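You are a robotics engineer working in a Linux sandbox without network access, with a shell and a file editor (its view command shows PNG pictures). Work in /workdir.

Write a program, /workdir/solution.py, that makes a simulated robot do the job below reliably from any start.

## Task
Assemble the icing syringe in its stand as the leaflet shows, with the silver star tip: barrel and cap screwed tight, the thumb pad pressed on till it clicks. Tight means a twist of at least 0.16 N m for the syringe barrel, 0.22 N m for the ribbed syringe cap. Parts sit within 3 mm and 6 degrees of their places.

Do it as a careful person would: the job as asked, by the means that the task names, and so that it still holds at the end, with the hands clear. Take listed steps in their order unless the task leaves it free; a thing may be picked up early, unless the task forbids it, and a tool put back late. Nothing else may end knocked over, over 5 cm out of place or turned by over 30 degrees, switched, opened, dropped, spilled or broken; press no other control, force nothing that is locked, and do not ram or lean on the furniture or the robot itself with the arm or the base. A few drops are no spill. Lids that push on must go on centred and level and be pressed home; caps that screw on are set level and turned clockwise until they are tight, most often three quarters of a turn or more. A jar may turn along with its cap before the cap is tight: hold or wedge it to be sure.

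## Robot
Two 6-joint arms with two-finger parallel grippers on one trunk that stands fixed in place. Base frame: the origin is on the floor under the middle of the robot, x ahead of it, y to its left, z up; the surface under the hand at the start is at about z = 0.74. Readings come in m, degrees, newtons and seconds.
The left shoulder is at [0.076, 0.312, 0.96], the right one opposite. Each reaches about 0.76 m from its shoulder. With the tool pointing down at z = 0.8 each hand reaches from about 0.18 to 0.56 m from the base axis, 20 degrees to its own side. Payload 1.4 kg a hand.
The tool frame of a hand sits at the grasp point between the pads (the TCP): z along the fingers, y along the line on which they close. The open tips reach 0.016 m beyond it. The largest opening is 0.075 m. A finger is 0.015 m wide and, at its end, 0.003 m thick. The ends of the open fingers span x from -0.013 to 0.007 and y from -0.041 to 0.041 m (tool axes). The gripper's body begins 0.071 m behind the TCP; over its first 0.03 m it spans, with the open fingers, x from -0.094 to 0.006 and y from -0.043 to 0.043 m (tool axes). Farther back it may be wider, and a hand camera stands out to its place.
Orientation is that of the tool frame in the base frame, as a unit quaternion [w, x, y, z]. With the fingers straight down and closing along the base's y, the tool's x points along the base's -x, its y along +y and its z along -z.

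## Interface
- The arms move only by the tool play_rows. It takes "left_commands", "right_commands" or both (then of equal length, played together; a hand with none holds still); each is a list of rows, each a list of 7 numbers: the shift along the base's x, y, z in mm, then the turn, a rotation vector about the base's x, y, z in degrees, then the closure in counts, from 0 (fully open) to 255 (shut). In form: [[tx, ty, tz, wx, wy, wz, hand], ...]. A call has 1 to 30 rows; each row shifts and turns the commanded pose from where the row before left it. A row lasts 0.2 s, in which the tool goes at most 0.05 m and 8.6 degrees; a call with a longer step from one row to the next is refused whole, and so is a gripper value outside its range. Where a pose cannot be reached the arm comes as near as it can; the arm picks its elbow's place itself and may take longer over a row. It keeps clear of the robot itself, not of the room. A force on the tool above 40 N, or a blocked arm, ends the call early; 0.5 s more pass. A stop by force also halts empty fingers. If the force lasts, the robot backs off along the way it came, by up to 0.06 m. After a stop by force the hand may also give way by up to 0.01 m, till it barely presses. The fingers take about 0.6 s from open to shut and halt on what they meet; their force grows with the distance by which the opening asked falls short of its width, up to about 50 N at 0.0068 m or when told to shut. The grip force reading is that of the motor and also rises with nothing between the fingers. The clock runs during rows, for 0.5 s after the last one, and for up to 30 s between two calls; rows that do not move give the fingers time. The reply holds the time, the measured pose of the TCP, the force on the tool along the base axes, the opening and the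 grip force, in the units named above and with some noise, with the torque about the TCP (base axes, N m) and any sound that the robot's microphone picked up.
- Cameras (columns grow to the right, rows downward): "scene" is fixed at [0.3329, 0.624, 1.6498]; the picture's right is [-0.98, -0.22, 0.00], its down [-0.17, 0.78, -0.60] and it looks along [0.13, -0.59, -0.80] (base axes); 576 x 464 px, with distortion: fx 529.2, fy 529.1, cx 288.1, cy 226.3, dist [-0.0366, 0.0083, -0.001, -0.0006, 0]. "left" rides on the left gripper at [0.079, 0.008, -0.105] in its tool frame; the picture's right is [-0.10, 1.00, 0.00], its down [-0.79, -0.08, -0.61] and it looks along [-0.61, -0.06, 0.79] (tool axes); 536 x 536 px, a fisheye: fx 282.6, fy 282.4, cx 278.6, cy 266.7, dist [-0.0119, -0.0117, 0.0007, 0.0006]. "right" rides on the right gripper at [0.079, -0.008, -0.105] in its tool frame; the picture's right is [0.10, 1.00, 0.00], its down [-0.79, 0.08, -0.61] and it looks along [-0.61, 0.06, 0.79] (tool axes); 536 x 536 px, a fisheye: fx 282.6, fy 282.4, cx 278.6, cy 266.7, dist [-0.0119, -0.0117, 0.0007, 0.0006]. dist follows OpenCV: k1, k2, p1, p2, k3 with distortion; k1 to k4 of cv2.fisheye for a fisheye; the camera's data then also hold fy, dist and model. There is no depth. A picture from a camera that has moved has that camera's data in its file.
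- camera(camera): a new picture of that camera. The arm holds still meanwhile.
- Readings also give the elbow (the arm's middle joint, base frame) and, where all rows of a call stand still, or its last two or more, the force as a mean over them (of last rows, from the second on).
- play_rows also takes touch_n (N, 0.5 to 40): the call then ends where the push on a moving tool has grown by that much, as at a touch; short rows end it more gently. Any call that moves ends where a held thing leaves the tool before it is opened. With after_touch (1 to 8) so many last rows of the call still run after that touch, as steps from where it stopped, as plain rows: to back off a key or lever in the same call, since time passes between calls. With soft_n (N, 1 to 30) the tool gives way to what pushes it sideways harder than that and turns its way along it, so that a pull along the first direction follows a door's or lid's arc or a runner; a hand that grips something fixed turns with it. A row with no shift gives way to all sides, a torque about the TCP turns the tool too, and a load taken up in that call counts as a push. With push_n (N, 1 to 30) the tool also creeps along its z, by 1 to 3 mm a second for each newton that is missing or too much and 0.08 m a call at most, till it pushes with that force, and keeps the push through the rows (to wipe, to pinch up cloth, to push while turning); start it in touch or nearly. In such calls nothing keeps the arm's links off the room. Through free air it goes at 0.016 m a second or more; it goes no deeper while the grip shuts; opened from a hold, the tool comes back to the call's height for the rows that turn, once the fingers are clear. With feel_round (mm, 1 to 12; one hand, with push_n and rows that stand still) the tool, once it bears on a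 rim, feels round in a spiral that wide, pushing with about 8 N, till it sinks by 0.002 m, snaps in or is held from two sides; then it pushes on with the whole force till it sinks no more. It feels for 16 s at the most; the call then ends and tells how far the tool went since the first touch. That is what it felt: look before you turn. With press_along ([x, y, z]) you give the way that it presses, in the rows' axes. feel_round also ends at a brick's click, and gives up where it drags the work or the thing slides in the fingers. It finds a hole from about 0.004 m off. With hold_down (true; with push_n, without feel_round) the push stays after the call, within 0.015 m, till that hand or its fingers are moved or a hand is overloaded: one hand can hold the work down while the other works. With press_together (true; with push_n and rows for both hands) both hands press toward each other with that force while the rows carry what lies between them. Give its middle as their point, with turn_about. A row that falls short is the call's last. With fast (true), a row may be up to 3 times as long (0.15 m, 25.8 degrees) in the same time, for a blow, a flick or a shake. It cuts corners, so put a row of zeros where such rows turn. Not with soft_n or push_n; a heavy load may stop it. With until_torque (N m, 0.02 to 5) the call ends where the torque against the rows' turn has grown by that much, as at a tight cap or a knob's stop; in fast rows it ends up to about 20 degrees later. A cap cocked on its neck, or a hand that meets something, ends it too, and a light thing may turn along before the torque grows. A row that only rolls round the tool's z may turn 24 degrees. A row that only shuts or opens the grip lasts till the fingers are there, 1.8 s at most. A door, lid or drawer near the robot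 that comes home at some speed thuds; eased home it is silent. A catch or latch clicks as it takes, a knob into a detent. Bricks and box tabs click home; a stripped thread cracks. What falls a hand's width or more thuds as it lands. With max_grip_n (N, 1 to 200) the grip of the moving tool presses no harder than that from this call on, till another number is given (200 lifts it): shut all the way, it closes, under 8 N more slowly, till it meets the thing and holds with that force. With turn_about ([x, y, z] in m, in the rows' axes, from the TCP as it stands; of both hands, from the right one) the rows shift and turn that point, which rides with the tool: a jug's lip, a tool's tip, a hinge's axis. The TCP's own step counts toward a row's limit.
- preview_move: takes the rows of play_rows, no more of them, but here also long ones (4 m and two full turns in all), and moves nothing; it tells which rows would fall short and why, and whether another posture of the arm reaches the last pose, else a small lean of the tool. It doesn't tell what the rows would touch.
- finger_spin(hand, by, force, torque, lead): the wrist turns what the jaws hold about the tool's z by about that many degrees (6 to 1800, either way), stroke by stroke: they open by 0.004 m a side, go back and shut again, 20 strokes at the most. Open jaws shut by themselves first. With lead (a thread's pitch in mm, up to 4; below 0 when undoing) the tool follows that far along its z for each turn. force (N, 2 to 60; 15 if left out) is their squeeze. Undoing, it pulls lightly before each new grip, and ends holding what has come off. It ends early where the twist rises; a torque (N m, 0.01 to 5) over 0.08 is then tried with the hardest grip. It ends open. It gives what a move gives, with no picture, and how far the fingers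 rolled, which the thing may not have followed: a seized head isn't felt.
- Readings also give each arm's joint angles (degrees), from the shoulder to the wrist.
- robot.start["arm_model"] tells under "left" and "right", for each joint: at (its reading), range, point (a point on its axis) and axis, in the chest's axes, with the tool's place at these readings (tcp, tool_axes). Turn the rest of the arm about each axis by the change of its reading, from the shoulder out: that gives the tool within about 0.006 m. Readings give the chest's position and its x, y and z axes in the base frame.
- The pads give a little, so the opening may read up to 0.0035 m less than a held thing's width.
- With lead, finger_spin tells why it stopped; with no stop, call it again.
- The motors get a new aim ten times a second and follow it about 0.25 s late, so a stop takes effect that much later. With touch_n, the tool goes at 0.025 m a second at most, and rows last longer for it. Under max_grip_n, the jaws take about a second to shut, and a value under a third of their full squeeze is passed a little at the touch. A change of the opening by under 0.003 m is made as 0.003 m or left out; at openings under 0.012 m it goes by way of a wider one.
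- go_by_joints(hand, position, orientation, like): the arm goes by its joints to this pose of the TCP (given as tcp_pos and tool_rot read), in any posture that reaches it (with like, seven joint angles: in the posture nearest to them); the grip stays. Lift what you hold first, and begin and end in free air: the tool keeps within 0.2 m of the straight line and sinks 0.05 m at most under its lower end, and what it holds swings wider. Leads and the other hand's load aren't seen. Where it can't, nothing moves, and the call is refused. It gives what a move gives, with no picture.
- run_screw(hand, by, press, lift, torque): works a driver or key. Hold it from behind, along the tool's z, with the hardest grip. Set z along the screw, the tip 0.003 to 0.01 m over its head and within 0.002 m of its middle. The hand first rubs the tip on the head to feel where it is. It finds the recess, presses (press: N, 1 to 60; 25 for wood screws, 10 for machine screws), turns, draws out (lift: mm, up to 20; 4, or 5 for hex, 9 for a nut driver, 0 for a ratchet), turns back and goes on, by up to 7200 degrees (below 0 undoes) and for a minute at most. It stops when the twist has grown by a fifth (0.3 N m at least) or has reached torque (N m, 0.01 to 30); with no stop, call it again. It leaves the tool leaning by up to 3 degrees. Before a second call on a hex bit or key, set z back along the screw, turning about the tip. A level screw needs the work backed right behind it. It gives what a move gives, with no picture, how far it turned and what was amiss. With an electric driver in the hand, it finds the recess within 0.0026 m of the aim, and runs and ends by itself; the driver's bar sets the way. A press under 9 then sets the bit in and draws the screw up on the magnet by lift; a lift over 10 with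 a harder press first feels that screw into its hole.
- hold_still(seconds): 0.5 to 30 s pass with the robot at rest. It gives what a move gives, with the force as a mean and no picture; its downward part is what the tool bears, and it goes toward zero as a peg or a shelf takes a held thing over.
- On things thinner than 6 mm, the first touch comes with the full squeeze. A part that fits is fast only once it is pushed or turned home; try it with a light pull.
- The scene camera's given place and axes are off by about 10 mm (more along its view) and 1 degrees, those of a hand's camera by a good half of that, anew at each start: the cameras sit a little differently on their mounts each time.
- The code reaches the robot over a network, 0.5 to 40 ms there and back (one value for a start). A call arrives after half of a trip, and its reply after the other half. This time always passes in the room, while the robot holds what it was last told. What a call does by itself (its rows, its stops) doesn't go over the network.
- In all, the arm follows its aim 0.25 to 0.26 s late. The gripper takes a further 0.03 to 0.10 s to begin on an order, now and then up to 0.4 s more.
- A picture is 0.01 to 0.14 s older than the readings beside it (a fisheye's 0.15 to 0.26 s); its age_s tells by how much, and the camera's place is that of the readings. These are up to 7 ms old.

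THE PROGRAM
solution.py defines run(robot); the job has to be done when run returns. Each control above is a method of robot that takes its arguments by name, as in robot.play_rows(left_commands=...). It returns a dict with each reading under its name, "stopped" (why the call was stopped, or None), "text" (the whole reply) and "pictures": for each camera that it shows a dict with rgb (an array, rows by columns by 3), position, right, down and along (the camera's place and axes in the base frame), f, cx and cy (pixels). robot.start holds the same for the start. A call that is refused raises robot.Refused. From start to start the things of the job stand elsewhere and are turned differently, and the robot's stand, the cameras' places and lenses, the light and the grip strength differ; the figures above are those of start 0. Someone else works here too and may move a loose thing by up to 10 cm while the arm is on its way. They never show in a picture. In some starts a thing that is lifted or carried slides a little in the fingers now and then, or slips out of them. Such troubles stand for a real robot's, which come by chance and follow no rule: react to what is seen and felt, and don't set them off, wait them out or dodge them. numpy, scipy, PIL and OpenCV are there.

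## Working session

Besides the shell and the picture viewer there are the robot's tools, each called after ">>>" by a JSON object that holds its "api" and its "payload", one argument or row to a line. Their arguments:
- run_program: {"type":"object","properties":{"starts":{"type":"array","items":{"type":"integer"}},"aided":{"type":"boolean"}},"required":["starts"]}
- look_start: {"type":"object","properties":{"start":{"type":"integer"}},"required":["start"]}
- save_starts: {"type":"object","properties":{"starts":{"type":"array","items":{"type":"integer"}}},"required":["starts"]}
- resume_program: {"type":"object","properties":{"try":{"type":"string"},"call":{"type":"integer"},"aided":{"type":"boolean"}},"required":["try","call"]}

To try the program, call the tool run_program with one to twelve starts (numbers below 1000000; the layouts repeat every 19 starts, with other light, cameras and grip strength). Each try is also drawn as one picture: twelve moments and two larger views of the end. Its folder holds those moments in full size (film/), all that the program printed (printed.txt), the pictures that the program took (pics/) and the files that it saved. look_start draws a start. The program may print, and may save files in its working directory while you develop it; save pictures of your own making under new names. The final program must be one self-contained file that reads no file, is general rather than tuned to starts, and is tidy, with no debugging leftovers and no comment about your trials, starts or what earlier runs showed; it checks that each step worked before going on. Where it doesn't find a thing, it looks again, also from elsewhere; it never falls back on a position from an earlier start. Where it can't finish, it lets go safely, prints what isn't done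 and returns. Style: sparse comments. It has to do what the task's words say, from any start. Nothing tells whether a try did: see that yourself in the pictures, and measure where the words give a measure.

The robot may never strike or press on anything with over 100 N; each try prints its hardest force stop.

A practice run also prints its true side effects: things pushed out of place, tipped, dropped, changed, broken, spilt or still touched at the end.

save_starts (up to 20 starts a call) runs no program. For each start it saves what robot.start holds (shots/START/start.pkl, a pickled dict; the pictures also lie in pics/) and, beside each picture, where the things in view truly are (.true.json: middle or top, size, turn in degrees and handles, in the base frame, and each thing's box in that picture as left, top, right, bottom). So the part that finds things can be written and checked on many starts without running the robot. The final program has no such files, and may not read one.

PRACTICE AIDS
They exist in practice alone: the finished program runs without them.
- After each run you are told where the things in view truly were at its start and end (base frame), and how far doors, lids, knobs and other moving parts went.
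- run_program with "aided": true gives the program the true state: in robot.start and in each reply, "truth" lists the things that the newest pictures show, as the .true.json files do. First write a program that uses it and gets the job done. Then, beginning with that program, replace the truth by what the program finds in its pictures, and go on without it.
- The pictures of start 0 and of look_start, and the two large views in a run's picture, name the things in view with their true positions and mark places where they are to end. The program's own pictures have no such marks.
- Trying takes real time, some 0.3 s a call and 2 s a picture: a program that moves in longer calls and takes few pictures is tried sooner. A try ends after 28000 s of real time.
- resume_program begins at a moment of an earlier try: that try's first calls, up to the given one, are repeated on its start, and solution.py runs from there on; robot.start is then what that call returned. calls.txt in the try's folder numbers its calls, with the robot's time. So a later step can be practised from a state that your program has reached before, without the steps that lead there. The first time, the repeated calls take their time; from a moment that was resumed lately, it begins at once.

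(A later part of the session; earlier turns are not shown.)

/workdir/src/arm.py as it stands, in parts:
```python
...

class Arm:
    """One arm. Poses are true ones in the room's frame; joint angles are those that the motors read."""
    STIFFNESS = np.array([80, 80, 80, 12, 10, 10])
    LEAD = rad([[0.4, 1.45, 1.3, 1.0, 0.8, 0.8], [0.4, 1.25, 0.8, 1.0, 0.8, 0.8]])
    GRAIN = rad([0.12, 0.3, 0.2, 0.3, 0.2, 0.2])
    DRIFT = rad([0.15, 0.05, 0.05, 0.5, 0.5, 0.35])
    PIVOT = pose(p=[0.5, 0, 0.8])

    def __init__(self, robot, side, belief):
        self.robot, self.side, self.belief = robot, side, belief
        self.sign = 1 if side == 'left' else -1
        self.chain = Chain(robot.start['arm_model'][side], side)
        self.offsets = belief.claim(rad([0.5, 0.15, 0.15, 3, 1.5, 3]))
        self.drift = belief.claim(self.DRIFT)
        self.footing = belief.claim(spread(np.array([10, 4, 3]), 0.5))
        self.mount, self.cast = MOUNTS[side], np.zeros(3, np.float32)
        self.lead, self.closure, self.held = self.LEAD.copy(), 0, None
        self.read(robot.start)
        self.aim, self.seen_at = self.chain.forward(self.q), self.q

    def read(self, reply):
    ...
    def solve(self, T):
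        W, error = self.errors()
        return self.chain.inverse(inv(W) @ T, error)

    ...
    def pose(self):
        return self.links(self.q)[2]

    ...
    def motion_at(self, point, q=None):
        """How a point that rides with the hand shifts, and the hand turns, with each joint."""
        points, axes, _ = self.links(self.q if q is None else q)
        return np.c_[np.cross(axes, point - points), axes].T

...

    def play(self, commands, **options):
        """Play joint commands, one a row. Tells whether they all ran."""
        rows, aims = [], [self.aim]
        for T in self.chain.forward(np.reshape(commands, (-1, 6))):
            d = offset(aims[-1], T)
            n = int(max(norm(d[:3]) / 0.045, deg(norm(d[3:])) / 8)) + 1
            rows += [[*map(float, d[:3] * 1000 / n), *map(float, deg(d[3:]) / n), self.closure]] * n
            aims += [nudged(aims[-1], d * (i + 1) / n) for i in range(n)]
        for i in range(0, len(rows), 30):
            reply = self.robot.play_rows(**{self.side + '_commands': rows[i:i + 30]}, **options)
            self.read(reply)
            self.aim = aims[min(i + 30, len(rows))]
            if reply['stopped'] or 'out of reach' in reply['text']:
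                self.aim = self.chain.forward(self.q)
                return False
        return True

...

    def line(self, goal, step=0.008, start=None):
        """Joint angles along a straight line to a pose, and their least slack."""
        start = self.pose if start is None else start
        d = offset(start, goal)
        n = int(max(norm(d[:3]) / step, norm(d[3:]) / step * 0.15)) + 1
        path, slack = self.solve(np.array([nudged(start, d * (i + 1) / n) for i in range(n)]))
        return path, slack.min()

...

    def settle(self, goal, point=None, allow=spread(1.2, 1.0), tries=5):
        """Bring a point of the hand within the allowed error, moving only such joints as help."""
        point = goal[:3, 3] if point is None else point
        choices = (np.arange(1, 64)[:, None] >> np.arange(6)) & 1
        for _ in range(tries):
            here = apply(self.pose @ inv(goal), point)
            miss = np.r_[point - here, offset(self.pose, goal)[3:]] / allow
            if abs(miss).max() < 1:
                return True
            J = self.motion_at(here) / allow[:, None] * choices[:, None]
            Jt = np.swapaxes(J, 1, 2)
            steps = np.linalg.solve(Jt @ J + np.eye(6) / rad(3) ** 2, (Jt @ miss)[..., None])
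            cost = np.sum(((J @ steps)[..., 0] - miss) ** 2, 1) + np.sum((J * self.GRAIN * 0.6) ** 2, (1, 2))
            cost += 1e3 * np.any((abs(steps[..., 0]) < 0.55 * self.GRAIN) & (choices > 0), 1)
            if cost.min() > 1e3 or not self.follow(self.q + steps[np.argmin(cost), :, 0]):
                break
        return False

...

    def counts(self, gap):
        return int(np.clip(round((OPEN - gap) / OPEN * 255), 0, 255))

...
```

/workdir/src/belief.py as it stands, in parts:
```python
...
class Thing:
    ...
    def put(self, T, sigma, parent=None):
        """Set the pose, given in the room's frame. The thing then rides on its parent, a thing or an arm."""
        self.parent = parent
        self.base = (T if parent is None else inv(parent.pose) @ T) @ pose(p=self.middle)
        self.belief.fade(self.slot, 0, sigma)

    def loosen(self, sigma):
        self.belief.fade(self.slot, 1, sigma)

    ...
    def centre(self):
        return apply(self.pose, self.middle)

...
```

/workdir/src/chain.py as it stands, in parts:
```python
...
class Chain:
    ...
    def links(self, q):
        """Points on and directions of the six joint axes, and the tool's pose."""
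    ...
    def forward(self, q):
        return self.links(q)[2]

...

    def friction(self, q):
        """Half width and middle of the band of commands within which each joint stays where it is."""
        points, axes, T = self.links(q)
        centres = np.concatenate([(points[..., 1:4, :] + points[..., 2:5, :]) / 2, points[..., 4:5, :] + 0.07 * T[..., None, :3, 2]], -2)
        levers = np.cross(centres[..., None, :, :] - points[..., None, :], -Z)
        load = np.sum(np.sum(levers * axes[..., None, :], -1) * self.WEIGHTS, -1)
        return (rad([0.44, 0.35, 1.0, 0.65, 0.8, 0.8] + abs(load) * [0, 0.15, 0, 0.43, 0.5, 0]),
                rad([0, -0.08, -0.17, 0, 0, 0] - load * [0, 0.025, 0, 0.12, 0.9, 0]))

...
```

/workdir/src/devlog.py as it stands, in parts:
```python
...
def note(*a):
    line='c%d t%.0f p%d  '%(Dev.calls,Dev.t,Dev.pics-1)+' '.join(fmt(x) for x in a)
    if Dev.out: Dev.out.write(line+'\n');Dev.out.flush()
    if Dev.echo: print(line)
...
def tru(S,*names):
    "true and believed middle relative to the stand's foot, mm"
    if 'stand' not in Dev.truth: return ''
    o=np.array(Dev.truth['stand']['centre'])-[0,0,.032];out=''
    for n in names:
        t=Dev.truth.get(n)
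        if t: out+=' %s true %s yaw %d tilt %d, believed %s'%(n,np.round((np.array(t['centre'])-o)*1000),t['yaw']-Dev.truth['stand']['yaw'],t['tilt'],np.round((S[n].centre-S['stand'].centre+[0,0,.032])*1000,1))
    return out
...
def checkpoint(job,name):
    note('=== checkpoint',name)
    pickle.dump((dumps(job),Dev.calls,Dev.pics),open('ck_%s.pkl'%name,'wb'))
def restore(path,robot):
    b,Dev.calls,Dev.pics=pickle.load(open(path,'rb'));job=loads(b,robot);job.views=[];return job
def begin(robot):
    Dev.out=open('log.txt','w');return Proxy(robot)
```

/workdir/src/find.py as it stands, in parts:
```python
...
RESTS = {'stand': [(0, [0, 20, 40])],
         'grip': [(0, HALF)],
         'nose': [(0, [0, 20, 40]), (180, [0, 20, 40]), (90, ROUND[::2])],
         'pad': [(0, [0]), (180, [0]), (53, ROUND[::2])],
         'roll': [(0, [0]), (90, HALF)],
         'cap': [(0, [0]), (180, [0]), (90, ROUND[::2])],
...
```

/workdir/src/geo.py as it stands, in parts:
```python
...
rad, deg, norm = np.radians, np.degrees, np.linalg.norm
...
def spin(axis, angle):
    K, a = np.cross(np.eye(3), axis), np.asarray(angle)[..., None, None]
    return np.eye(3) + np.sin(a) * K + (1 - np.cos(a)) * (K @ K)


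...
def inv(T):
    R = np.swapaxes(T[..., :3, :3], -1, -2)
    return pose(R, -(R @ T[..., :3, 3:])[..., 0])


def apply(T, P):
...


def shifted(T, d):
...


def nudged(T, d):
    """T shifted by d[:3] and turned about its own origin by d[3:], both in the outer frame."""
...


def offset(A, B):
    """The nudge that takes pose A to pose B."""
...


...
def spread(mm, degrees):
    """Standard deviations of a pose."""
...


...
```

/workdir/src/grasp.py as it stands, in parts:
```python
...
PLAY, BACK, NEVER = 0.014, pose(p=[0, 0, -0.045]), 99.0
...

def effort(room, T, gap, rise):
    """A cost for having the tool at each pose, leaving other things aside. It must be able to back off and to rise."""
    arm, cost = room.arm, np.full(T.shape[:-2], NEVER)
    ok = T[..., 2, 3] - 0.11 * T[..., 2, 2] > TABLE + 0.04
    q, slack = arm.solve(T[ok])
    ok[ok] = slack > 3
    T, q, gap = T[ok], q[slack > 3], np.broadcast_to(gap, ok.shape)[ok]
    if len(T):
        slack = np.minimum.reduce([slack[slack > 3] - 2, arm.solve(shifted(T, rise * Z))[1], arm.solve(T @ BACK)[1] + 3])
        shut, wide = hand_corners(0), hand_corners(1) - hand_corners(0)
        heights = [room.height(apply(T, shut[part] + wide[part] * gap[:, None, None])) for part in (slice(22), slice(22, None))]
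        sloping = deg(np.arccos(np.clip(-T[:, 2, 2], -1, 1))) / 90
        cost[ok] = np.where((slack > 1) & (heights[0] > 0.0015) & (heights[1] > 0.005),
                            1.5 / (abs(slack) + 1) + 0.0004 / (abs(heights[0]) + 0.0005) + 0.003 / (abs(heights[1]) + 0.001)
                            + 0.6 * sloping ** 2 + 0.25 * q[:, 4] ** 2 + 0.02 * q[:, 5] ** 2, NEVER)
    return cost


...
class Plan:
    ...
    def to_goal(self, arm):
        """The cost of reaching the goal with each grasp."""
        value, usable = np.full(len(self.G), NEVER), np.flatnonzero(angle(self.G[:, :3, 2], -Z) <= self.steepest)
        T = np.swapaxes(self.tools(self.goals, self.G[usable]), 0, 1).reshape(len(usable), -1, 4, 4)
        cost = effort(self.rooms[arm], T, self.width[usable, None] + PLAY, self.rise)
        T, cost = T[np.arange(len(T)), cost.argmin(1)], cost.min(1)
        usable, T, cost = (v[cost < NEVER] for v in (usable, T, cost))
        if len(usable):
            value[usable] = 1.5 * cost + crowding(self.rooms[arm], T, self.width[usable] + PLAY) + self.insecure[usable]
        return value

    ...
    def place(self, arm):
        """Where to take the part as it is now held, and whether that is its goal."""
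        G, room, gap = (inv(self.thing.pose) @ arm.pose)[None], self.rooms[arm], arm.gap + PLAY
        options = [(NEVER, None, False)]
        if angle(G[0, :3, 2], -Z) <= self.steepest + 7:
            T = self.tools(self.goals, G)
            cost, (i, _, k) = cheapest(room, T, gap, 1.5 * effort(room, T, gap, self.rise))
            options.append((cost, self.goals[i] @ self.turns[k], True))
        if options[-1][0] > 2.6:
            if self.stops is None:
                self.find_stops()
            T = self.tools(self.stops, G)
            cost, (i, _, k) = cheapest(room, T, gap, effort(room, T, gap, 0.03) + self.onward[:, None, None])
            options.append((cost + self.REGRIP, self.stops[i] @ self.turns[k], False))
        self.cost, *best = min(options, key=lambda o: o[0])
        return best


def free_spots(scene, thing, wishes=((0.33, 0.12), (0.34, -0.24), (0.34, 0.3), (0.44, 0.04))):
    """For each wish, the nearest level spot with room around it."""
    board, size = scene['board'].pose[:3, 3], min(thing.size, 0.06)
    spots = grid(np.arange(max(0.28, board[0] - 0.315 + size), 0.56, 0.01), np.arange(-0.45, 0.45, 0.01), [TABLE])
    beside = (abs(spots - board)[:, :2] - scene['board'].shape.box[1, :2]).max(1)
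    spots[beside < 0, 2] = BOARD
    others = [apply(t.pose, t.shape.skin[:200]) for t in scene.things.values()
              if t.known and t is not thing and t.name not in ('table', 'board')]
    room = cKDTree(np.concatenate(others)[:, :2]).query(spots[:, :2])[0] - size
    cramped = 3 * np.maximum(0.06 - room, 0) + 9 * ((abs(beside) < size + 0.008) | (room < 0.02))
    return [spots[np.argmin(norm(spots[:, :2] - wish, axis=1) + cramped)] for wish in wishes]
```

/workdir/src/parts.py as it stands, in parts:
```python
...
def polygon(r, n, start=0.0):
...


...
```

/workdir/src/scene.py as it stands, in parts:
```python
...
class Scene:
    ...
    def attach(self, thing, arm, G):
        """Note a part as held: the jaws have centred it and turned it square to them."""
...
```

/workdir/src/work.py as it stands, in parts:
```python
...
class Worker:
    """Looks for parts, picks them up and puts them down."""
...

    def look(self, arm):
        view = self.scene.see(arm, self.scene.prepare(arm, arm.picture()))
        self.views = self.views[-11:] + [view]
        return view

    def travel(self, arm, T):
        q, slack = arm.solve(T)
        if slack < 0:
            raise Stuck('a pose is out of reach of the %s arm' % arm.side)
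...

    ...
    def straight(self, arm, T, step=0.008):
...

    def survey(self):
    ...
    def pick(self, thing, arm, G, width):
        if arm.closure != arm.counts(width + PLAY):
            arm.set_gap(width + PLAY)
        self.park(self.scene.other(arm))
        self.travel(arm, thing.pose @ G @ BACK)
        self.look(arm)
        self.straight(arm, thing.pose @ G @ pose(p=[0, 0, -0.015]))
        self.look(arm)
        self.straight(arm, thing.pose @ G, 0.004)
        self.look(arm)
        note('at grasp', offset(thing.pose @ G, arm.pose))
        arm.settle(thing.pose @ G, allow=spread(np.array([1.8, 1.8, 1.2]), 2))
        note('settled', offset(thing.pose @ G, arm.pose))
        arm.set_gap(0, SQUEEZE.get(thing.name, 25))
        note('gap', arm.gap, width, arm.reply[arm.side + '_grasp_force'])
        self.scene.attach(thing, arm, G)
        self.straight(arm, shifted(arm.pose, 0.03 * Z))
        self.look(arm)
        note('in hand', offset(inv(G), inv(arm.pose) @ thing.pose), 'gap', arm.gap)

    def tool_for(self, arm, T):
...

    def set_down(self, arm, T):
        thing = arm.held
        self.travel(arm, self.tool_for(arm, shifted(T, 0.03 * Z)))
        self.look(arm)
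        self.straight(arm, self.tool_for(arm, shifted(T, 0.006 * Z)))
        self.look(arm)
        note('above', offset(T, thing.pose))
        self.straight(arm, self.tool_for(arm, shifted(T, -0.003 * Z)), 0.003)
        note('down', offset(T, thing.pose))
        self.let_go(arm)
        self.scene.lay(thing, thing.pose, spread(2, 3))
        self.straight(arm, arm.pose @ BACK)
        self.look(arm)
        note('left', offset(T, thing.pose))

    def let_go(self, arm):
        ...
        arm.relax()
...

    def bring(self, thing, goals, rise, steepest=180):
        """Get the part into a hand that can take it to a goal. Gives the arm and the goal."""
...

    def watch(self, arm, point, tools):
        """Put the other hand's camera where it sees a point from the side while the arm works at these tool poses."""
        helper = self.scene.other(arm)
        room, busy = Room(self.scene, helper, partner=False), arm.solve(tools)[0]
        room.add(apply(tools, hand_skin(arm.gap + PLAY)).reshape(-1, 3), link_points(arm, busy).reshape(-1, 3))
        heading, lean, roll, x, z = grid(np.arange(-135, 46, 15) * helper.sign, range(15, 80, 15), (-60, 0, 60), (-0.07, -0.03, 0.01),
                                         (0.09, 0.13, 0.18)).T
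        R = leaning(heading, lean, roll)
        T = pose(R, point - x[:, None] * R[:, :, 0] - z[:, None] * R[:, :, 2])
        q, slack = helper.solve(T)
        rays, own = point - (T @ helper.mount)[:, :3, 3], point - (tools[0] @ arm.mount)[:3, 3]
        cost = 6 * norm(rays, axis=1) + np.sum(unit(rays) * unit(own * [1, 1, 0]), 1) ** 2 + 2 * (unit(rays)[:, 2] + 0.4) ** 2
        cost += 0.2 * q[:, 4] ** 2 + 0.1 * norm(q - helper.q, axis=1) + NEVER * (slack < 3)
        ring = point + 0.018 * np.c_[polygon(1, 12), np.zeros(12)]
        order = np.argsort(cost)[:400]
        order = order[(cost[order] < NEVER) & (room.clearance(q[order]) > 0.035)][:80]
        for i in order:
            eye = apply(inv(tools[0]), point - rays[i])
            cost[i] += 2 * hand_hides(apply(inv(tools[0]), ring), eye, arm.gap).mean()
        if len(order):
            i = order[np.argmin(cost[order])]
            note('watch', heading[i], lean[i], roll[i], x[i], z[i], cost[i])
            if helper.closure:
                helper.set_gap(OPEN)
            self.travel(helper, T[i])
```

View /workdir/v/a.png

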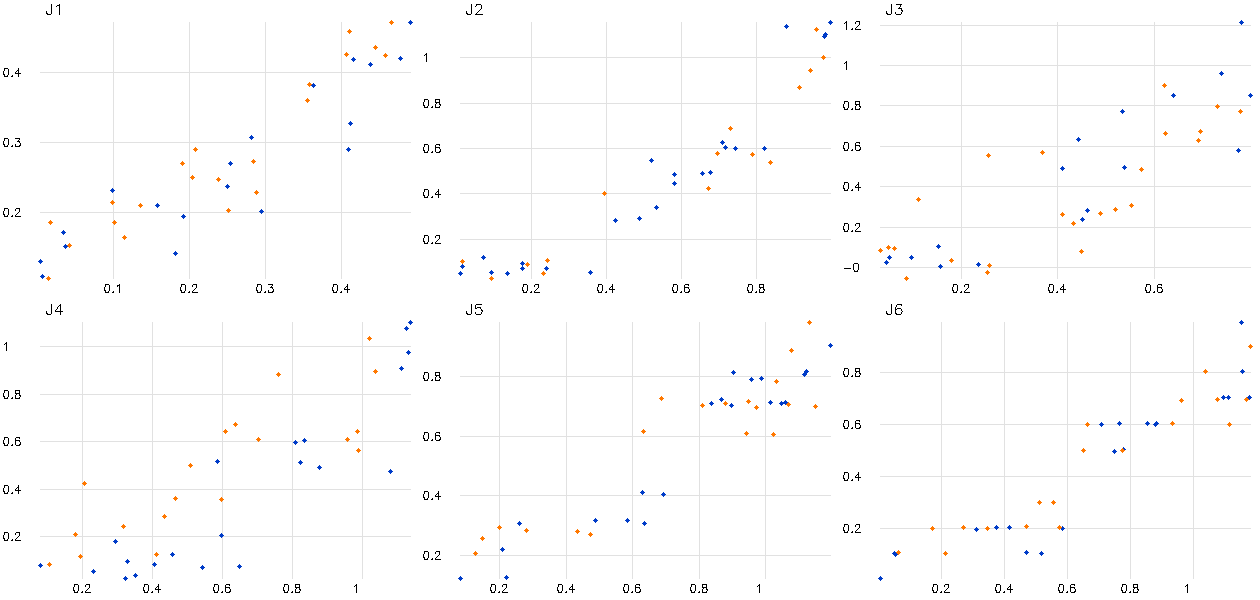

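```bash
cd /workdir && python - <<'E'
s=open('src/chain.py').read()
s=s.replace('''    def friction(self, q):
        """Half width and middle of the band of commands within which each joint stays where it is."""''','''    def friction(self, q, borne):
        """Half width and middle of the band of commands within which each joint stays where it is."""''')
s=s.replace('''rad([0.44, 0.35, 1.0, 0.65, 0.8, 0.8] + abs(load) * [0, 0.15, 0, 0.43, 0.5, 0]),''','''rad([0.48, 0.43, 1.05, 0.8, 0.88, 0.88] + abs(load - borne) * [0, 0.15, 0, 0.43, 0.5, 0]),''')
open('src/chain.py','w').write(s)
s=open('src/arm.py').read()
a=s.index('    def play(self');b=s.index('    def line(self')
s=s[:a]+'''    def commands(self, q, way, push=NONE, point=(0, 0, 0)):
        """Motor aims that lead each joint by its friction, bear the load and push with a wrench at a point of the tool."""
        points, axes, T = self.links(q)
        torques = self.torques(points, axes, apply(T, np.array([point])), np.asarray(push))
        if self.held and self.held.name == 'stand' and self.bearing:
            torques += self.torques(points, axes, apply(T @ inv(self.pose), self.held.centre[None]), np.r_[STAND_WEIGHT * Z, 0, 0, 0])
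        width, middle = self.chain.friction(q, torques)
        return np.clip(q + middle + way * width + torques / self.STIFFNESS, *self.limits)

    @staticmethod
    def torques(points, axes, point, wrench):
        return np.sum(axes * (np.cross(point - points, wrench[..., None, :3]) + wrench[..., None, 3:]), -1)

    def go(self, command):
        """Give the motors one aim, in absolute terms."""
        self.aim = self.chain.forward(command)
        quaternion = Rotation.from_matrix(self.aim[:3, :3]).as_quat()[[3, 0, 1, 2]]
        self.read(self.robot.go_by_joints(hand=self.side, position=self.aim[:3, 3].tolist(), orientation=quaternion.tolist()))

    def relax(self):
        self.go(self.commands(self.q, 0))

    def play(self, commands):
        """Play motor aims, one a row. Tells whether they all ran."""
        rows, aims = [], [self.aim]
        for T in self.chain.forward(commands):
            d = offset(aims[-1], T)
            n = int(max(norm(d[:3]) / 0.045, deg(norm(d[3:])) / 8)) + 1
            rows += [[*map(float, d[:3] * 1000 / n), *map(float, deg(d[3:]) / n), self.closure]] * n
            aims += [nudged(aims[-1], d * (i + 1) / n) for i in range(n)]
        for i in range(0, len(rows), 30):
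            self.read(self.robot.play_rows(**{self.side + '_commands': rows[i:i + 30]}))
            if self.reply['stopped'] or 'out of reach' in self.reply['text']:
                self.relax()
                return False
        self.aim = aims[-1]
        return True

    def follow(self, path, push=NONE, point=(0, 0, 0), rest=True):
        """Go through joint angles, pushing all the while, and then let the joints rest."""
        ways, anchor, way = [], self.q, np.zeros(6)
        for q, ahead in zip(path, [*path[1:], path[-1]]):
            moves = abs(ahead - anchor) > self.GRAIN / 2
            way, anchor = np.where(moves, np.sign(ahead - anchor), way), np.where(moves, q, anchor)
            ways.append(way)
        commands = self.commands(path, np.array(ways), push, point)
        done = self.play(np.array([*commands, commands[-1], *[commands[-1], self.commands(path[-1], 0)] * rest]))
        note('      follow', self.side[0], len(path), 'miss', np.round(deg(self.q - path[-1]), 2).tolist(), 'way', way.astype(int).tolist(), 'F', self.force.tolist())
        return done

'''+s[b:]
a=s.index('    def settle(self');b=s.index('    def counts(self')
s=s[:a]+'''    def settle(self, goal, point, allow, slant=False, tries=6):
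        """Bring a point of the hand within the allowed error, moving only such joints as help.
        With slant, what counts is where the point would land if the shoulder alone lowered it."""
        choices = (np.arange(1, 64)[:, None] >> np.arange(6)) & 1
        for _ in range(tries + 1):
            here = apply(self.pose @ inv(goal), point)
            J, W = self.motion_at(here), np.eye(6)
            if slant:
                W[:2, 2] = -J[:2, 1] / J[2, 1]
            miss = W @ np.r_[point - here, offset(self.pose, goal)[3:]] / allow
            note('      settle', miss * allow)
            if abs(miss).max() < 1 or _ == tries:
                return abs(miss).max() < 1
            J = W @ J / allow[:, None] * choices[:, None]
            Jt = np.swapaxes(J, 1, 2)
            steps = np.linalg.solve(Jt @ J + np.eye(6) / rad(3) ** 2, (Jt @ miss)[..., None])[..., 0]
            steps = np.sign(steps) * np.maximum(abs(steps), self.GRAIN) * choices
            cost = np.sum(((J @ steps[..., None])[..., 0] - miss) ** 2, 1) + np.sum((J * self.GRAIN * 0.6) ** 2, (1, 2))
            step = steps[np.argmin(cost)]
            self.go(self.commands(self.q + step + np.sign(step) * self.STICK, np.sign(step)))
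            self.relax()

'''+s[b:]
s=s.replace('''    LEAD = rad([[0.4, 1.45, 1.3, 1.0, 0.8, 0.8], [0.4, 1.25, 0.8, 1.0, 0.8, 0.8]])
    GRAIN = rad([0.12, 0.3, 0.2, 0.3, 0.2, 0.2])
''','''    GRAIN = rad([0.08, 0.3, 0.22, 0.3, 0.3, 0.3])
    STICK = rad([0, 0.1, 0.05, 0.22, 0.2, 0.25])
''')
s=s.replace('''        self.lead, self.closure, self.held = self.LEAD.copy(), 0, None
''','''        self.closure, self.held, self.bearing = 0, None, False
        self.limits = self.chain.range + rad([[0.5, 0.5, 20, 0.5, 0.5, 0.5], [-0.5] * 6])
''')
s=s.replace('''

class Arm:''','''
NONE = np.zeros(6)
STAND_WEIGHT = 8


class Arm:''',1)
open('src/arm.py','w').write(s)

s=open('src/grasp.py').read()
s=s.replace('''def effort(room, T, gap, rise):''','''def effort(room, T, gap, rise, fine=0.1):''')
s=s.replace('''+ 0.6 * sloping ** 2 + 0.25 * q[:, 4] ** 2 + 0.02 * q[:, 5] ** 2, NEVER)''','''+ 0.6 * sloping ** 2 + 0.25 * q[:, 4] ** 2 + 0.02 * q[:, 5] ** 2
                            + fine * np.minimum(q[:, 2] - 0.1, 0) ** 2, NEVER)''')
s=s.replace("self.width[usable, None] + PLAY, self.rise)","self.width[usable, None] + PLAY, self.rise, 1.5)")
s=s.replace("1.5 * effort(room, T, gap, self.rise))","1.5 * effort(room, T, gap, self.rise, 1.5))")
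s=s.replace("max(0.28, board[0] - 0.315 + size)","max(0.27, board[0] - 0.31 + size)")
open('src/grasp.py','w').write(s)

s=open('src/work.py').read()
s=s.replace("arm.settle(thing.pose @ G, allow=spread(np.array([1.8, 1.8, 1.2]), 2))","arm.settle(thing.pose @ G, (thing.pose @ G)[:3, 3], spread(np.array([1.5, 1.5, 1.2]), 2))")
s=s.replace('''        self.scene.attach(thing, arm, G)
''','''        self.scene.attach(thing, arm, G)
        arm.bearing = True
''')
s=s.replace('''        self.straight(arm, self.tool_for(arm, shifted(T, -0.003 * Z)), 0.003)
''','''        self.straight(arm, self.tool_for(arm, shifted(T, -0.003 * Z)), 0.003)
        arm.bearing = False
''')
s=s.replace('''    def look(self, arm):
''','''    def look(self, arm):
        if arm.held:
            arm.held.loosen(spread(0.4, 2 if arm.held.name == 'stand' else 0.5))
        for thing in self.scene.things.values():
            if thing.name in RESTS and thing.parent is self.scene['board']:
                rolls = thing.known and abs(thing.pose[2, 2]) < 0.7
                thing.loosen(spread(np.array([0.6, 0.6, 0.1]), 0.7) if rolls else spread(0.05, 0.05))
''')
s=s[:s.index('    def watch(self')].rstrip()+'\n'
open('src/work.py','w').write(s)
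E
cp runs/014_start1/solution.py /tmp/x.py; sed -n 1,200p runs/013_start1/solution.py | tail -12
cat > solution.py <<'E'
import sys,os
os.environ['OMP_NUM_THREADS']=os.environ['OPENBLAS_NUM_THREADS']='1'
sys.path[:0]=['/workdir/src']
from devlog import *
from work import *
def run(robot):
    robot=begin(robot)
    w=Worker(robot);S=w.scene;st=S['stand'];t=S['nose']
    w.survey();checkpoint(w,'survey')
    arm,T=w.bring(st,pose(p=free_spots(S,st,[(.28,-.04)])[0])[None],.03)
    w.set_down(arm,T);checkpoint(w,'stand')
    arm,T=w.bring(t,(st.pose@pose(p=[0,0,.056]))[None],0.025);w.rel=inv(st.pose)@T
    w.travel(arm,w.tool_for(arm,shifted(st.pose@w.rel,.025*Z)));w.look(arm);note('own',offset(st.pose@w.rel,t.pose),tru(S,'nose'),deg(arm.q).tolist())
    checkpoint(w,'over')
E
```

```text
os.environ['OMP_NUM_THREADS']=os.environ['OPENBLAS_NUM_THREADS']='1'
sys.path[:0]=['/workdir/src']
from devlog import *
from work import *
def run(robot):
    robot=begin(robot)
    w=Worker(robot);w.survey();checkpoint(w,'survey')
    S=w.scene;t=S['stand']
    goal=pose(p=free_spots(S,t,[(0.32,-0.06)])[0])
    arm,T=w.bring(t,goal[None],0.03)
    w.set_down(arm,T);checkpoint(w,'stand')
    w.park(arm)
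```

>>> {"api": "run_program", "payload": {
  "starts": [1],
  "aided": true
}}

```text
start 1: the program ran to its end; ended at 112 s after 49 calls; force stops 0; side effects: syringe nose is still touched; picture: runs/023_start1/film.png
truly, at the start (base frame, m): syringe stand middle [0.507, 0.015, 0.782], turned -179.0 degrees; six-sided syringe nose middle [0.573, 0.199, 0.765], turned 12.0 degrees; collared star tip middle [0.477, 0.221, 0.776], turned 9.0 degrees; chilled buttercream roll middle [0.562, 0.369, 0.781], turned -111.0 degrees; syringe plunger middle [0.515, -0.355, 0.792], turned 176.0 degrees; winged finger grip middle [0.559, -0.204, 0.754], turned -79.0 degrees; syringe barrel middle [0.46, 0.32, 0.772], turned 109.0 degrees; ribbed syringe cap middle [0.522, -0.3, 0.758], turned -90.0 degrees; thumb pad middle [0.59, -0.324, 0.76], turned -45.0 degrees; collared plain tip middle [0.522, 0.237, 0.781], turned -90.0 degrees
truly, at the end (base frame, m): syringe stand middle [0.276, -0.026, 0.772], turned 121.0 degrees; six-sided syringe nose middle [0.275, -0.029, 0.835], turned -58.0 degrees; collared star tip middle [0.477, 0.221, 0.776], turned 9.0 degrees; chilled buttercream roll middle [0.562, 0.369, 0.781], turned -111.0 degrees; syringe plunger middle [0.515, -0.355, 0.792], turned 176.0 degrees; winged finger grip middle [0.559, -0.204, 0.754], turned -79.0 degrees; syringe barrel middle [0.458, 0.322, 0.772], turned 116.0 degrees; ribbed syringe cap middle [0.522, -0.3, 0.758], turned -90.0 degrees; thumb pad middle [0.59, -0.324, 0.76], turned -45.0 degrees; syringe parts board middle [0.522, 0.0, 0.763], turned -90.0 degrees; collared plain tip middle [0.522, 0.237, 0.78], turned -90.0 degrees
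```

```bash
cd /workdir && grep -v ' see ' runs/023_start1/log.txt | grep -v -e rivals -e '\[\[' | cut -c1-200 | sed 's/, / /g'
```

```text
c1 t6 p1        follow l 17 miss [0.32 -0.18 0.3 -0.38 -0.26 -0.21] way [-1 1 -1 -1 -1 1] F [1.6 0.7 0.5]
c3 t10 p2        follow l 10 miss [0.17 -0.04 0.02 -0.51 -0.15 -0.14] way [-1 -1 1 -1 1 1] F [-0.6 -0.3 -0.6]
c5 t13 p3        follow l 11 miss [-0.07 -0.17 0.5 -0.22 0.08 -0.07] way [-1 1 -1 1 1 1] F [-4.8 3.4 -2.0]
c7 t17 p4        follow l 14 miss [-0.17 -0.2 0.19 -0.35 0.11 0.07] way [-1 -1 1 -1 -1 1] F [0.4 -0.5 0.4]
c9 t23 p5        follow l 22 miss [0.13 -0.38 0.35 -0.14 -0.23 -0.04] way [1 -1 1 1 -1 -1] F [-0.4 -0.1 -0.9]
c10 t28 p5        follow r 16 miss [0.03 0.54 -1.05 -0.02 0.03 0.06] way [1 1 -1 -1 1 -1] F [2.4 -1.7 0.8]
c12 t31 p6        follow r 10 miss [-0.08 -0.14 0.26 -0.33 0.04 0.19] way [1 -1 1 -1 -1 -1] F [-2.6 0.4 -2.1]
c14 t34 p7        follow r 11 miss [-0.04 0.09 -0.12 0.01 0.09 0.16] way [1 1 -1 1 -1 -1] F [-1.2 -1.0 -1.5]
c16 t38 p8        follow r 13 miss [-0.34 0.09 -0.66 0.09 0.08 0.09] way [1 -1 1 -1 1 -1] F [1.5 0.7 0.8]
c18 t44 p9        follow r 22 miss [0.09 -0.19 0.11 0.0 -0.53 0.13] way [-1 -1 1 1 0 1] F [-1.8 1.4 0.4]
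c18 t44 p9  found stand 0.9895 [0.5038 0.0139 0.7498]
c18 t44 p9  found grip 1.428 [ 0.5546 -0.2052  0.7516]
c18 t44 p9  found nose 0.9991 [0.5687 0.1985 0.7496]
c18 t44 p9  found pad 1.274 [ 0.5849 -0.3248  0.7511]
c18 t44 p9  found roll 1.367 [0.5585 0.3689 0.7506]
c18 t44 p9  found cap 1.488 [ 0.5171 -0.3008  0.7514]
c18 t44 p9  found barrel 0.8839 [0.4054 0.295  0.7717]
c18 t44 p9  found plunger 1.294 [ 0.5107 -0.3556  0.7516]
c18 t44 p9  found tip 0.9192 [0.4737 0.2207 0.7499]
c18 t44 p9  === checkpoint survey
c18 t44 p9  pick stand left 0.8032 beta 24 [-0.0035  0.002   0.0631]
c19 t65 p9        follow l 22 miss [-0.13 -0.21 0.72 -0.68 0.01 0.07] way [-1 1 -1 -1 1 1] F [-1.1 1.1 0.0]
c21 t67 p10        follow l 4 miss [-0.08 -0.08 0.2 -0.29 -0.11 0.04] way [1 1 -1 -1 0 1] F [0.4 0.7 -0.6]
c23 t70 p11        follow l 4 miss [0.05 -0.24 0.53 -0.54 -0.03 0.02] way [-1 1 -1 -1 0 0] F [0.3 0.4 -0.6]
c24 t70 p12  at grasp [0.2 0.2 -0.2 | -0.2 -0.2 0.2]
c24 t70 p12        settle [-0.2 -0.2 0.2 | 0.2 0.2 -0.2]
c24 t70 p12  settled [0.2 0.2 -0.2 | -0.2 -0.2 0.2]
c25 t71 p12  gap 0.0638 0.0642 51.1
c26 t73 p12        follow l 4 miss [0.15 1.67 1.94 -0.18 0.0 0.02] way [0 -1 -1 1 0 0] F [3.4 -1.9 -14.1]
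c27 t73 p13  in hand [-1.6 0.2 0.4 | -0.2 -1.7 0.0] gap 0.0638
c27 t73 p13  place True 0.2808
c28 t78 p13        follow l 16 miss [-0.15 2.22 0.96 -0.16 0.11 0.16] way [-1 -1 1 -1 -1 -1] F [0.5 -1.3 -15.3]
c30 t80 p14        follow l 2 miss [-0.23 -0.03 0.76 2.45 0.41 0.25] way [-1 1 -1 -1 1 0] F [-1.2 2.3 -7.3]
c31 t80 p15  above [-9.7 12.9 1.2 | 0.7 0.8 0.3]
c32 t82 p15        follow l 6 miss [-0.12 -1.15 0.58 3.22 0.51 0.3] way [-1 1 -1 -1 1 -1] F [-3.4 4.5 -3.3]
c32 t82 p15  down [-9.3 14.9 0.9 | 2.5 1.2 0.3]
c35 t86 p15        follow l 6 miss [-0.29 -0.19 -0.05 -0.02 0.04 0.38] way [1 -1 -1 1 -1 -1] F [1.3 -1.3 0.7]
c36 t86 p16  left [-9.2 12.4 -0.6 | -0.1 0.1 1.8]
c36 t86 p16  === checkpoint stand
c36 t86 p16  pick nose left 2.653 beta 0 [0.     0.     0.0383]
c39 t97 p16        follow l 24 miss [0.06 -0.32 -0.04 -0.18 0.27 -0.34] way [1 1 -1 1 1 1] F [-1.1 0.0 0.1]
c41 t99 p17        follow l 5 miss [0.06 -0.08 -0.14 0.06 -0.03 0.12] way [-1 -1 1 -1 1 1] F [5.2 0.5 0.0]
c43 t101 p18        follow l 5 miss [-0.09 0.27 -0.33 0.15 -0.13 0.03] way [-1 1 1 -1 1 0] F [-1.4 -0.1 -0.1]
c44 t101 p19  at grasp [-0.1 -0.1 -0.6 | -0.3 0.3 0.1]
c44 t101 p19        settle [0.1 0.1 0.6 | 0.3 -0.3 -0.1]
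c44 t101 p19  settled [-0.1 -0.1 -0.6 | -0.3 0.3 0.1]
c45 t103 p19  gap 0.0317 0.0334 25.7
c46 t105 p19        follow l 4 miss [0.08 -0.18 0.22 -0.08 -0.0 0.03] way [0 -1 -1 1 0 0] F [5.8 -0.9 0.4]
c47 t105 p20  in hand [-0.5 0.2 0.2 | -0.3 0.1 0.2] gap 0.0317
c47 t105 p20  place True 0.4281
c48 t112 p20        follow l 25 miss [-0.1 0.07 0.34 -0.3 -0.5 0.13] way [-1 -1 1 -1 -1 -1] F [-0.9 -0.3 -0.6]
c49 t112 p21  own [-1.6 -1.7 23.3 | 0.2 0.2 0.1]  nose true [-1. -3. 95.] yaw -179 tilt 0 believed [-1.2 -1.8 93.7] [-50.56111661837713 32.17363445625708 0.5898578904246937 -33.993723547237714 -0
c49 t112 p21  === checkpoint over
```

```bash
cd /workdir && sed -i 's/STAND_WEIGHT = 8/STAND_WEIGHT = 12.5/' src/arm.py && cat >> src/work.py <<'E'

    def line_up(self, arm, T, face, height=0.004, allow=0.6):
        """Hold the part just above pose T, so that the shoulder alone lands the given point of it there."""
        point = apply(T, face)
        q = arm.solve(self.tool_for(arm, T))[0]
        q[1] += height / arm.motion_at(point, q)[2, 1]
        above = arm.links(q)[2]
        if abs(offset(arm.pose, above)[:3]).max() > 0.004:
            self.straight(arm, above, 0.004)
        return arm.settle(above, apply(above @ inv(self.tool_for(arm, T)), point),
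                          spread(np.array([allow, allow, 400 * height]), np.array([1.3, 1.3, 0.7])), True)

    def land(self, arm, T, face, depth, newtons):
        q, point = arm.q.copy(), apply(arm.held.pose, face)
        q[1] += (apply(T, face)[2] - depth - point[2]) / arm.motion_at(point)[2, 1]
        arm.go(arm.commands(q, np.eye(6)[1], np.r_[-newtons * Z, 0, 0, 0], apply(inv(arm.pose), point)))
E
cat > solution.py <<'E'
import sys,os
os.environ['OMP_NUM_THREADS']=os.environ['OPENBLAS_NUM_THREADS']='1'
sys.path[:0]=['/workdir/src']
from devlog import *
from work import *
def run(robot):
    robot=begin(robot)
    w=restore('/workdir/runs/023_start1/ck_over.pkl',robot)
    S=w.scene;t=S['nose'];st=S['stand'];arm=S.arms[0];rel=w.rel
    rng=np.random.default_rng(0);face=np.zeros(3)
    for r,yaw in [(0,0)]*3+[(.7,0)]*4+[(1.4,0)]*4+[(2.1,0)]*4+[(3,0)]*3+[(0,2),(0,-2),(0,4),(0,-4)]:
        a=rng.uniform(0,6.3);d=np.r_[r*np.cos(a)/1000,r*np.sin(a)/1000,.008,0,0,rad(yaw)]
        w.straight(arm,w.tool_for(arm,nudged(st.pose@rel,d+[0,0,.006,0,0,0])),.004)
        w.look(arm)
        T=nudged(st.pose@rel,d)
        w.line_up(arm,T,face)
        pre=offset(st.pose@rel,t.pose)
        w.land(arm,T,face,.003,2)
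        note('TRIAL',np.round(d[:2]*1000,1),yaw,'hover',pre,'landed',offset(st.pose@rel,t.pose))
        t.loosen(spread(.5,1))
        w.straight(arm,shifted(arm.pose,.015*Z),.003)
E
```

```text
(no output)
```

>>> {"api": "resume_program", "payload": {
  "try": "runs/023_start1",
  "call": 49
}}

```text
start 1: the program ran to its end; ended at 308 s after 202 calls; force stops 0; side effects: syringe nose is still touched; picture: runs/024_start1/film.png
truly, at the start (base frame, m): syringe stand middle [0.507, 0.015, 0.782], turned -179.0 degrees; six-sided syringe nose middle [0.573, 0.199, 0.765], turned 12.0 degrees; collared star tip middle [0.477, 0.221, 0.776], turned 9.0 degrees; chilled buttercream roll middle [0.562, 0.369, 0.781], turned -111.0 degrees; syringe plunger middle [0.515, -0.355, 0.792], turned 176.0 degrees; winged finger grip middle [0.559, -0.204, 0.754], turned -79.0 degrees; syringe barrel middle [0.46, 0.32, 0.772], turned 109.0 degrees; ribbed syringe cap middle [0.522, -0.3, 0.758], turned -90.0 degrees; thumb pad middle [0.59, -0.324, 0.76], turned -45.0 degrees; collared plain tip middle [0.522, 0.237, 0.781], turned -90.0 degrees
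truly, at the end (base frame, m): syringe stand middle [0.276, -0.026, 0.772], turned 121.0 degrees; six-sided syringe nose middle [0.276, -0.026, 0.831], turned -63.0 degrees; collared star tip middle [0.477, 0.221, 0.776], turned 9.0 degrees; chilled buttercream roll middle [0.562, 0.369, 0.781], turned -111.0 degrees; syringe plunger middle [0.515, -0.355, 0.792], turned 176.0 degrees; winged finger grip middle [0.559, -0.204, 0.754], turned -79.0 degrees; syringe barrel middle [0.458, 0.322, 0.772], turned 116.0 degrees; ribbed syringe cap middle [0.522, -0.3, 0.758], turned -90.0 degrees; thumb pad middle [0.59, -0.324, 0.76], turned -45.0 degrees; syringe parts board middle [0.522, 0.0, 0.763], turned -90.0 degrees; collared plain tip middle [0.522, 0.237, 0.78], turned -90.0 degrees
```

```bash
cd /workdir && grep -e TRIAL -e TEXT runs/024_start1/log.txt | cut -c1-200; sed -n 1,22p runs/024_start1/log.txt | cut -c1-150; tail -3 runs/024_start1/printed.txt
```

```text
c58 t119 p22  TRIAL [-0. -0.] 0 hover [0.9 -2.1 13.2 | -0.2 -0.2 0.0] landed [-0.9 1.0 1.7 | 1.0 0.6 0.1]
c72 t132 p23  TRIAL [-0.  0.] 0 hover [0.9 -1.6 11.7 | 0.4 0.3 -0.5] landed [-1.3 0.9 1.3 | 1.4 1.2 -0.5]
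c86 t144 p24  TRIAL [0. 0.] 0 hover [0.3 -1.4 11.5 | -0.2 0.3 0.3] landed [-0.3 0.9 3.8 | 0.6 0.8 0.4]
c96 t154 p25  TRIAL [0.7 0.1] 0 hover [2.0 -0.7 11.5 | 0.1 0.3 0.0] landed [0.2 1.1 2.3 | 1.1 0.9 -0.1]
c104 t161 p26  TRIAL [ 0.3 -0.6] 0 hover [1.7 -1.4 12.2 | 0.2 0.2 0.3] landed [-0.4 1.3 3.9 | 1.3 0.9 0.3]
c110 t168 p27  TRIAL [ 0.6 -0.4] 0 hover [1.7 -1.4 11.5 | -0.0 -0.1 0.1] landed [-0.1 0.7 2.4 | 1.0 0.5 0.1]
c120 t177 p28  TRIAL [-0.5 -0.4] 0 hover [1.0 -2.2 11.8 | 0.1 0.1 -0.6] landed [-0.4 0.9 2.7 | 1.2 0.6 -0.6]
c128 t185 p29  TRIAL [-0.2 -1.4] 0 hover [0.8 -3.2 12.7 | 0.3 -0.2 0.0] landed [-1.3 -0.6 5.6 | 1.2 0.5 0.0]
c144 t199 p30  TRIAL [-1.3 -0.4] 0 hover [-0.8 -2.4 12.1 | -0.2 0.9 0.2] landed [-2.2 -0.3 5.4 | 0.6 1.4 0.2]
c152 t207 p31  TRIAL [ 1.3 -0.5] 0 hover [2.3 -2.0 12.3 | -0.2 0.3 -0.4] landed [-0.0 1.0 2.1 | 1.0 1.1 -0.4]
c158 t213 p32  TRIAL [ 0.6 -1.3] 0 hover [1.8 -2.7 11.5 | -0.2 0.3 0.0] landed [-0.2 0.7 2.2 | 1.1 1.0 -0.0]
c164 t220 p33  TRIAL [2.1 0. ] 0 hover [3.3 -1.7 11.7 | -0.0 0.3 -0.0] landed [0.3 1.2 3.5 | 1.0 1.3 -0.0]
c172 t228 p34  TRIAL [ 1.3 -1.6] 0 hover [2.3 -2.4 11.5 | 0.5 0.2 0.5] landed [-0.5 0.8 3.3 | 1.6 1.0 0.4]
c180 t236 p35  TRIAL [2.1 0.4] 0 hover [2.7 -1.0 12.2 | -0.3 0.0 -0.2] landed [0.4 1.0 4.4 | 0.4 0.9 -0.2]
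c186 t242 p36  TRIAL [-0.2 -2.1] 0 hover [0.6 -2.5 11.0 | 0.3 -0.0 -0.1] landed [-0.4 0.6 2.8 | 1.4 0.4 -0.1]
c196 t251 p37  TRIAL [1.3 2.7] 0 hover [1.8 2.3 10.9 | 0.2 0.1 -0.2] landed [0.7 3.9 5.7 | 0.8 0.6 -0.2]
c212 t266 p38  TRIAL [ 2.  -2.2] 0 hover [3.8 -3.3 12.6 | 0.5 0.4 -0.7] landed [1.3 -1.1 5.6 | 1.4 1.0 -0.8]
c220 t274 p39  TRIAL [-2.9 -0.8] 0 hover [-2.1 -2.3 11.8 | -0.5 0.3 0.1] landed [-4.2 -0.2 5.8 | 0.2 0.9 0.1]
c232 t285 p40  TRIAL [-0.  0.] 2 hover [1.1 -1.8 12.8 | -0.1 0.4 2.1] landed [-0.1 1.2 4.3 | 1.1 0.8 2.0]
c238 t291 p41  TRIAL [-0.  0.] -2 hover [1.0 -0.6 11.0 | -0.0 -0.1 -2.0] landed [-0.3 0.9 2.4 | 0.7 0.5 -2.0]
c244 t298 p42  TRIAL [0. 0.] 4 hover [0.9 -1.0 11.2 | 0.3 0.1 4.2] landed [0.7 1.6 4.7 | 1.1 0.4 4.3]
c250 t306 p43  TRIAL [0. 0.] -4 hover [1.2 -1.0 11.7 | 0.0 0.3 -4.0] landed [0.9 1.1 4.5 | 0.7 0.8 -3.8]
c50 t114 p21        follow l 3 miss [-0.26, 0.13, 0.25, -0.48, -0.05, 0.17] way [1, 1, 1, -1, 0, -1] F [-0.7, 0.6, -0.3]
c51 t114 p22     see l tab0.79/60 boa0.74/187 lea0.72/45 sta0.65/380 nos0.70/215 bar0.72/35 plu0.72/78 gri0.82/101 cap0.90/76 pad0.69/50
c51 t114 p22        settle [1.9 0.1 -0.2 | -0.5 -0.3 0.1]
c53 t116 p22        settle [-1.0 2.2 -2.8 | 0.0 0.1 -0.0]
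c55 t117 p22        settle [0.8 -2.0 0.7 | -0.7 -0.5 -0.2]
c57 t119 p22        settle [0.4 0.4 -1.2 | -0.3 -0.2 -0.0]
c58 t119 p22  TRIAL [-0. -0.] 0 hover [0.9 -2.1 13.2 | -0.2 -0.2 0.0] landed [-0.9 1.0 1.7 | 1.0 0.6 0.1]
c59 t122 p22        follow l 6 miss [0.01, 0.18, -0.07, 0.16, -0.03, -0.08] way [0, -1, -1, 1, 0, 0] F [0.5, -1.1, -0.9]
c60 t123 p22        follow l 1 miss [0.04, 0.24, -0.09, 0.2, 0.06, 0.16] way [1, -1, 1, -1, 0, 0] F [0.2, -0.6, -0.5]
c61 t123 p23     see l tab0.91/50 boa0.69/184 lea0.71/45 sta0.65/394 nos0.70/215 bar0.68/34 plu0.74/71 gri0.82/101 cap0.88/76 pad0.72/50
c61 t123 p23        settle [1.8 -2.7 -0.8 | -0.9 -0.9 -0.3]
c63 t125 p23        settle [-0.2 1.2 0.8 | -0.8 -0.8 0.6]
c65 t126 p23        settle [-1.0 0.3 0.5 | -0.8 -0.7 -0.3]
c67 t128 p23        settle [0.1 0.7 0.6 | -0.8 -0.8 0.6]
c69 t129 p23        settle [-0.9 -0.4 0.5 | -0.9 -0.7 0.3]
c71 t131 p23        settle [0.0 0.4 0.3 | -0.9 -0.7 0.5]
c72 t132 p23  TRIAL [-0.  0.] 0 hover [0.9 -1.6 11.7 | 0.4 0.3 -0.5] landed [-1.3 0.9 1.3 | 1.4 1.2 -0.5]
c73 t134 p23        follow l 6 miss [0.01, 0.39, -0.55, 0.39, -0.09, -0.07] way [0, -1, -1, 1, 0, 0] F [2.3, -0.9, -0.3]
c74 t135 p23        follow l 2 miss [0.05, -0.14, 0.32, -0.23, -0.09, -0.13] way [1, -1, 1, -1, 0, 1] F [-0.5, 0.1, -0.1]
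c75 t135 p24     see l tab0.83/58 boa0.73/195 lea0.78/48 sta0.65/395 nos0.72/215 bar0.66/37 plu0.76/79 gri0.82/101 cap0.89/76 pad0.70/49
c75 t135 p24        settle [1.5 -2.3 -1.6 | -0.2 -0.5 0.0]
c77 t137 p24        settle [0.6 -0.3 1.4 | -0.4 -0.7 0.2]
```

```bash
cd /workdir
cat > src/job.py <<'E'
from work import *

# For each part: the height of its foot in the stand once in place, where the hand lets go of it, where it first
# meets its mate, and where it is clear of everything (mm), and how far the fingers may lean from its axis.
SEATS = {'nose': (56, 56, 64, 81, 180),
         'tip': (41.8, 47, 84, 100, 180),
         'barrel': (76, 82, 86, 110, 1),
         'roll': (95, 145, 186, 202, 180),
         'plunger': (157, 162, 187, 202, 180),
         'grip': (168.3, 171, 188, 253, 180),
         'cap': (177, 183, 188, 253, 1),
         'pad': (233, 233, 241, 255, 25)}


class Job(Worker):
    def fetch(self, name):
        """Bring a part over the stand. Gives the arm and the part's turn relative to the stand."""
        _, release, _, clear, steepest = np.array(SEATS[name]) / [1000, 1000, 1000, 1000, 1]
        stand = self.scene['stand']
        turns = spin(Z, rad(np.arange(0, 180, 15) if name == 'grip' else [0]))
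        arm, T = self.bring(self.scene[name], stand.pose @ pose(turns, release * Z), clear - release, steepest)
        self.turn = (inv(stand.pose) @ T)[:3, :3]
        self.travel(arm, self.tool_for(arm, self.level(clear)))
        return arm

    def level(self, z, aside=(0, 0)):
        return self.scene['stand'].pose @ pose(self.turn, [*aside, z])

    def height(self, thing):
        return (inv(self.scene['stand'].pose) @ thing.pose)[2, 3]

    def lower(self, arm, z, newtons):
        thing = arm.held
        path = arm.line(self.tool_for(arm, self.level(z)), 0.004)[0]
        arm.follow(path, np.r_[-newtons * Z, 0, 0, 0], (inv(arm.pose) @ thing.pose)[:3, 3], rest=False)
        note('lowered', offset(self.level(z), thing.pose))

    def enter(self, arm, z, aside):
        """Line the held part up and land it where it meets its mate, at height z."""
        for height in (0.01, 0.004):
            self.look(arm)
            note('before', offset(self.level(z), arm.held.pose), tru(self.scene, arm.held.name))
            self.line_up(arm, self.level(z, aside), np.zeros(3), height, 0.15 * height * 1000)
        self.land(arm, self.level(z, aside), np.zeros(3), 0.003, 1.5)
        note('landed', offset(self.level(z), arm.held.pose))

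    def put_in(self, name):
        thing = self.scene[name]
        seat, release, meet, clear, _ = np.array(SEATS[name]) / 1000
        arm = self.fetch(name)
        for aside in [(0, 0), (0, 0), *polygon(0.0012, 3), *polygon(0.002, 4, 1)]:
            self.enter(arm, meet, aside)
            self.lower(arm, release - 0.001, 2)
            if self.height(thing) < release + 0.003:
                break
            thing.loosen(spread(1, 2))
            self.straight(arm, self.tool_for(arm, self.level(meet + 0.01)), 0.004)
        self.let_go(arm)
        thing.put(self.level(seat), spread(0.5, 1), self.scene['stand'])
        self.straight(arm, arm.pose @ BACK)
        self.look(arm)
        note('DONE', name, tru(self.scene, name))
E
python - <<'E'
s=open('/workdir/src/work.py').read()
s=s.replace('''        if abs(offset(arm.pose, above)[:3]).max() > 0.004:''','''        if abs(offset(arm.pose, above)[:3]).max() > 0.003:''')
open('/workdir/src/work.py','w').write(s)
E
cat > solution.py <<'E'
import sys,os
os.environ['OMP_NUM_THREADS']=os.environ['OPENBLAS_NUM_THREADS']='1'
sys.path[:0]=['/workdir/src']
from devlog import *
from job import *
def run(robot):
    robot=begin(robot)
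    w=restore('/workdir/runs/023_start1/ck_stand.pkl',robot);w.__class__=Job
    for n in('nose','tip'):
        w.put_in(n);checkpoint(w,n)
    arm=w.fetch('barrel');checkpoint(w,'overbarrel')
    w.look(arm);note(tru(w.scene,'barrel'))
E
cat > lg.sh <<'E'
#!/bin/bash
# lg.sh run [from] : short log
grep -v -e ' see ' -e rivals -e '\[\[' -e ' follow ' -e ' settle ' runs/$1*/log.txt | cut -c1-${2:-170} | sed 's/, / /g;s/  */ /g'; tail -4 runs/$1*/printed.txt
E
chmod +x lg.sh
```

```text
(no output)
```

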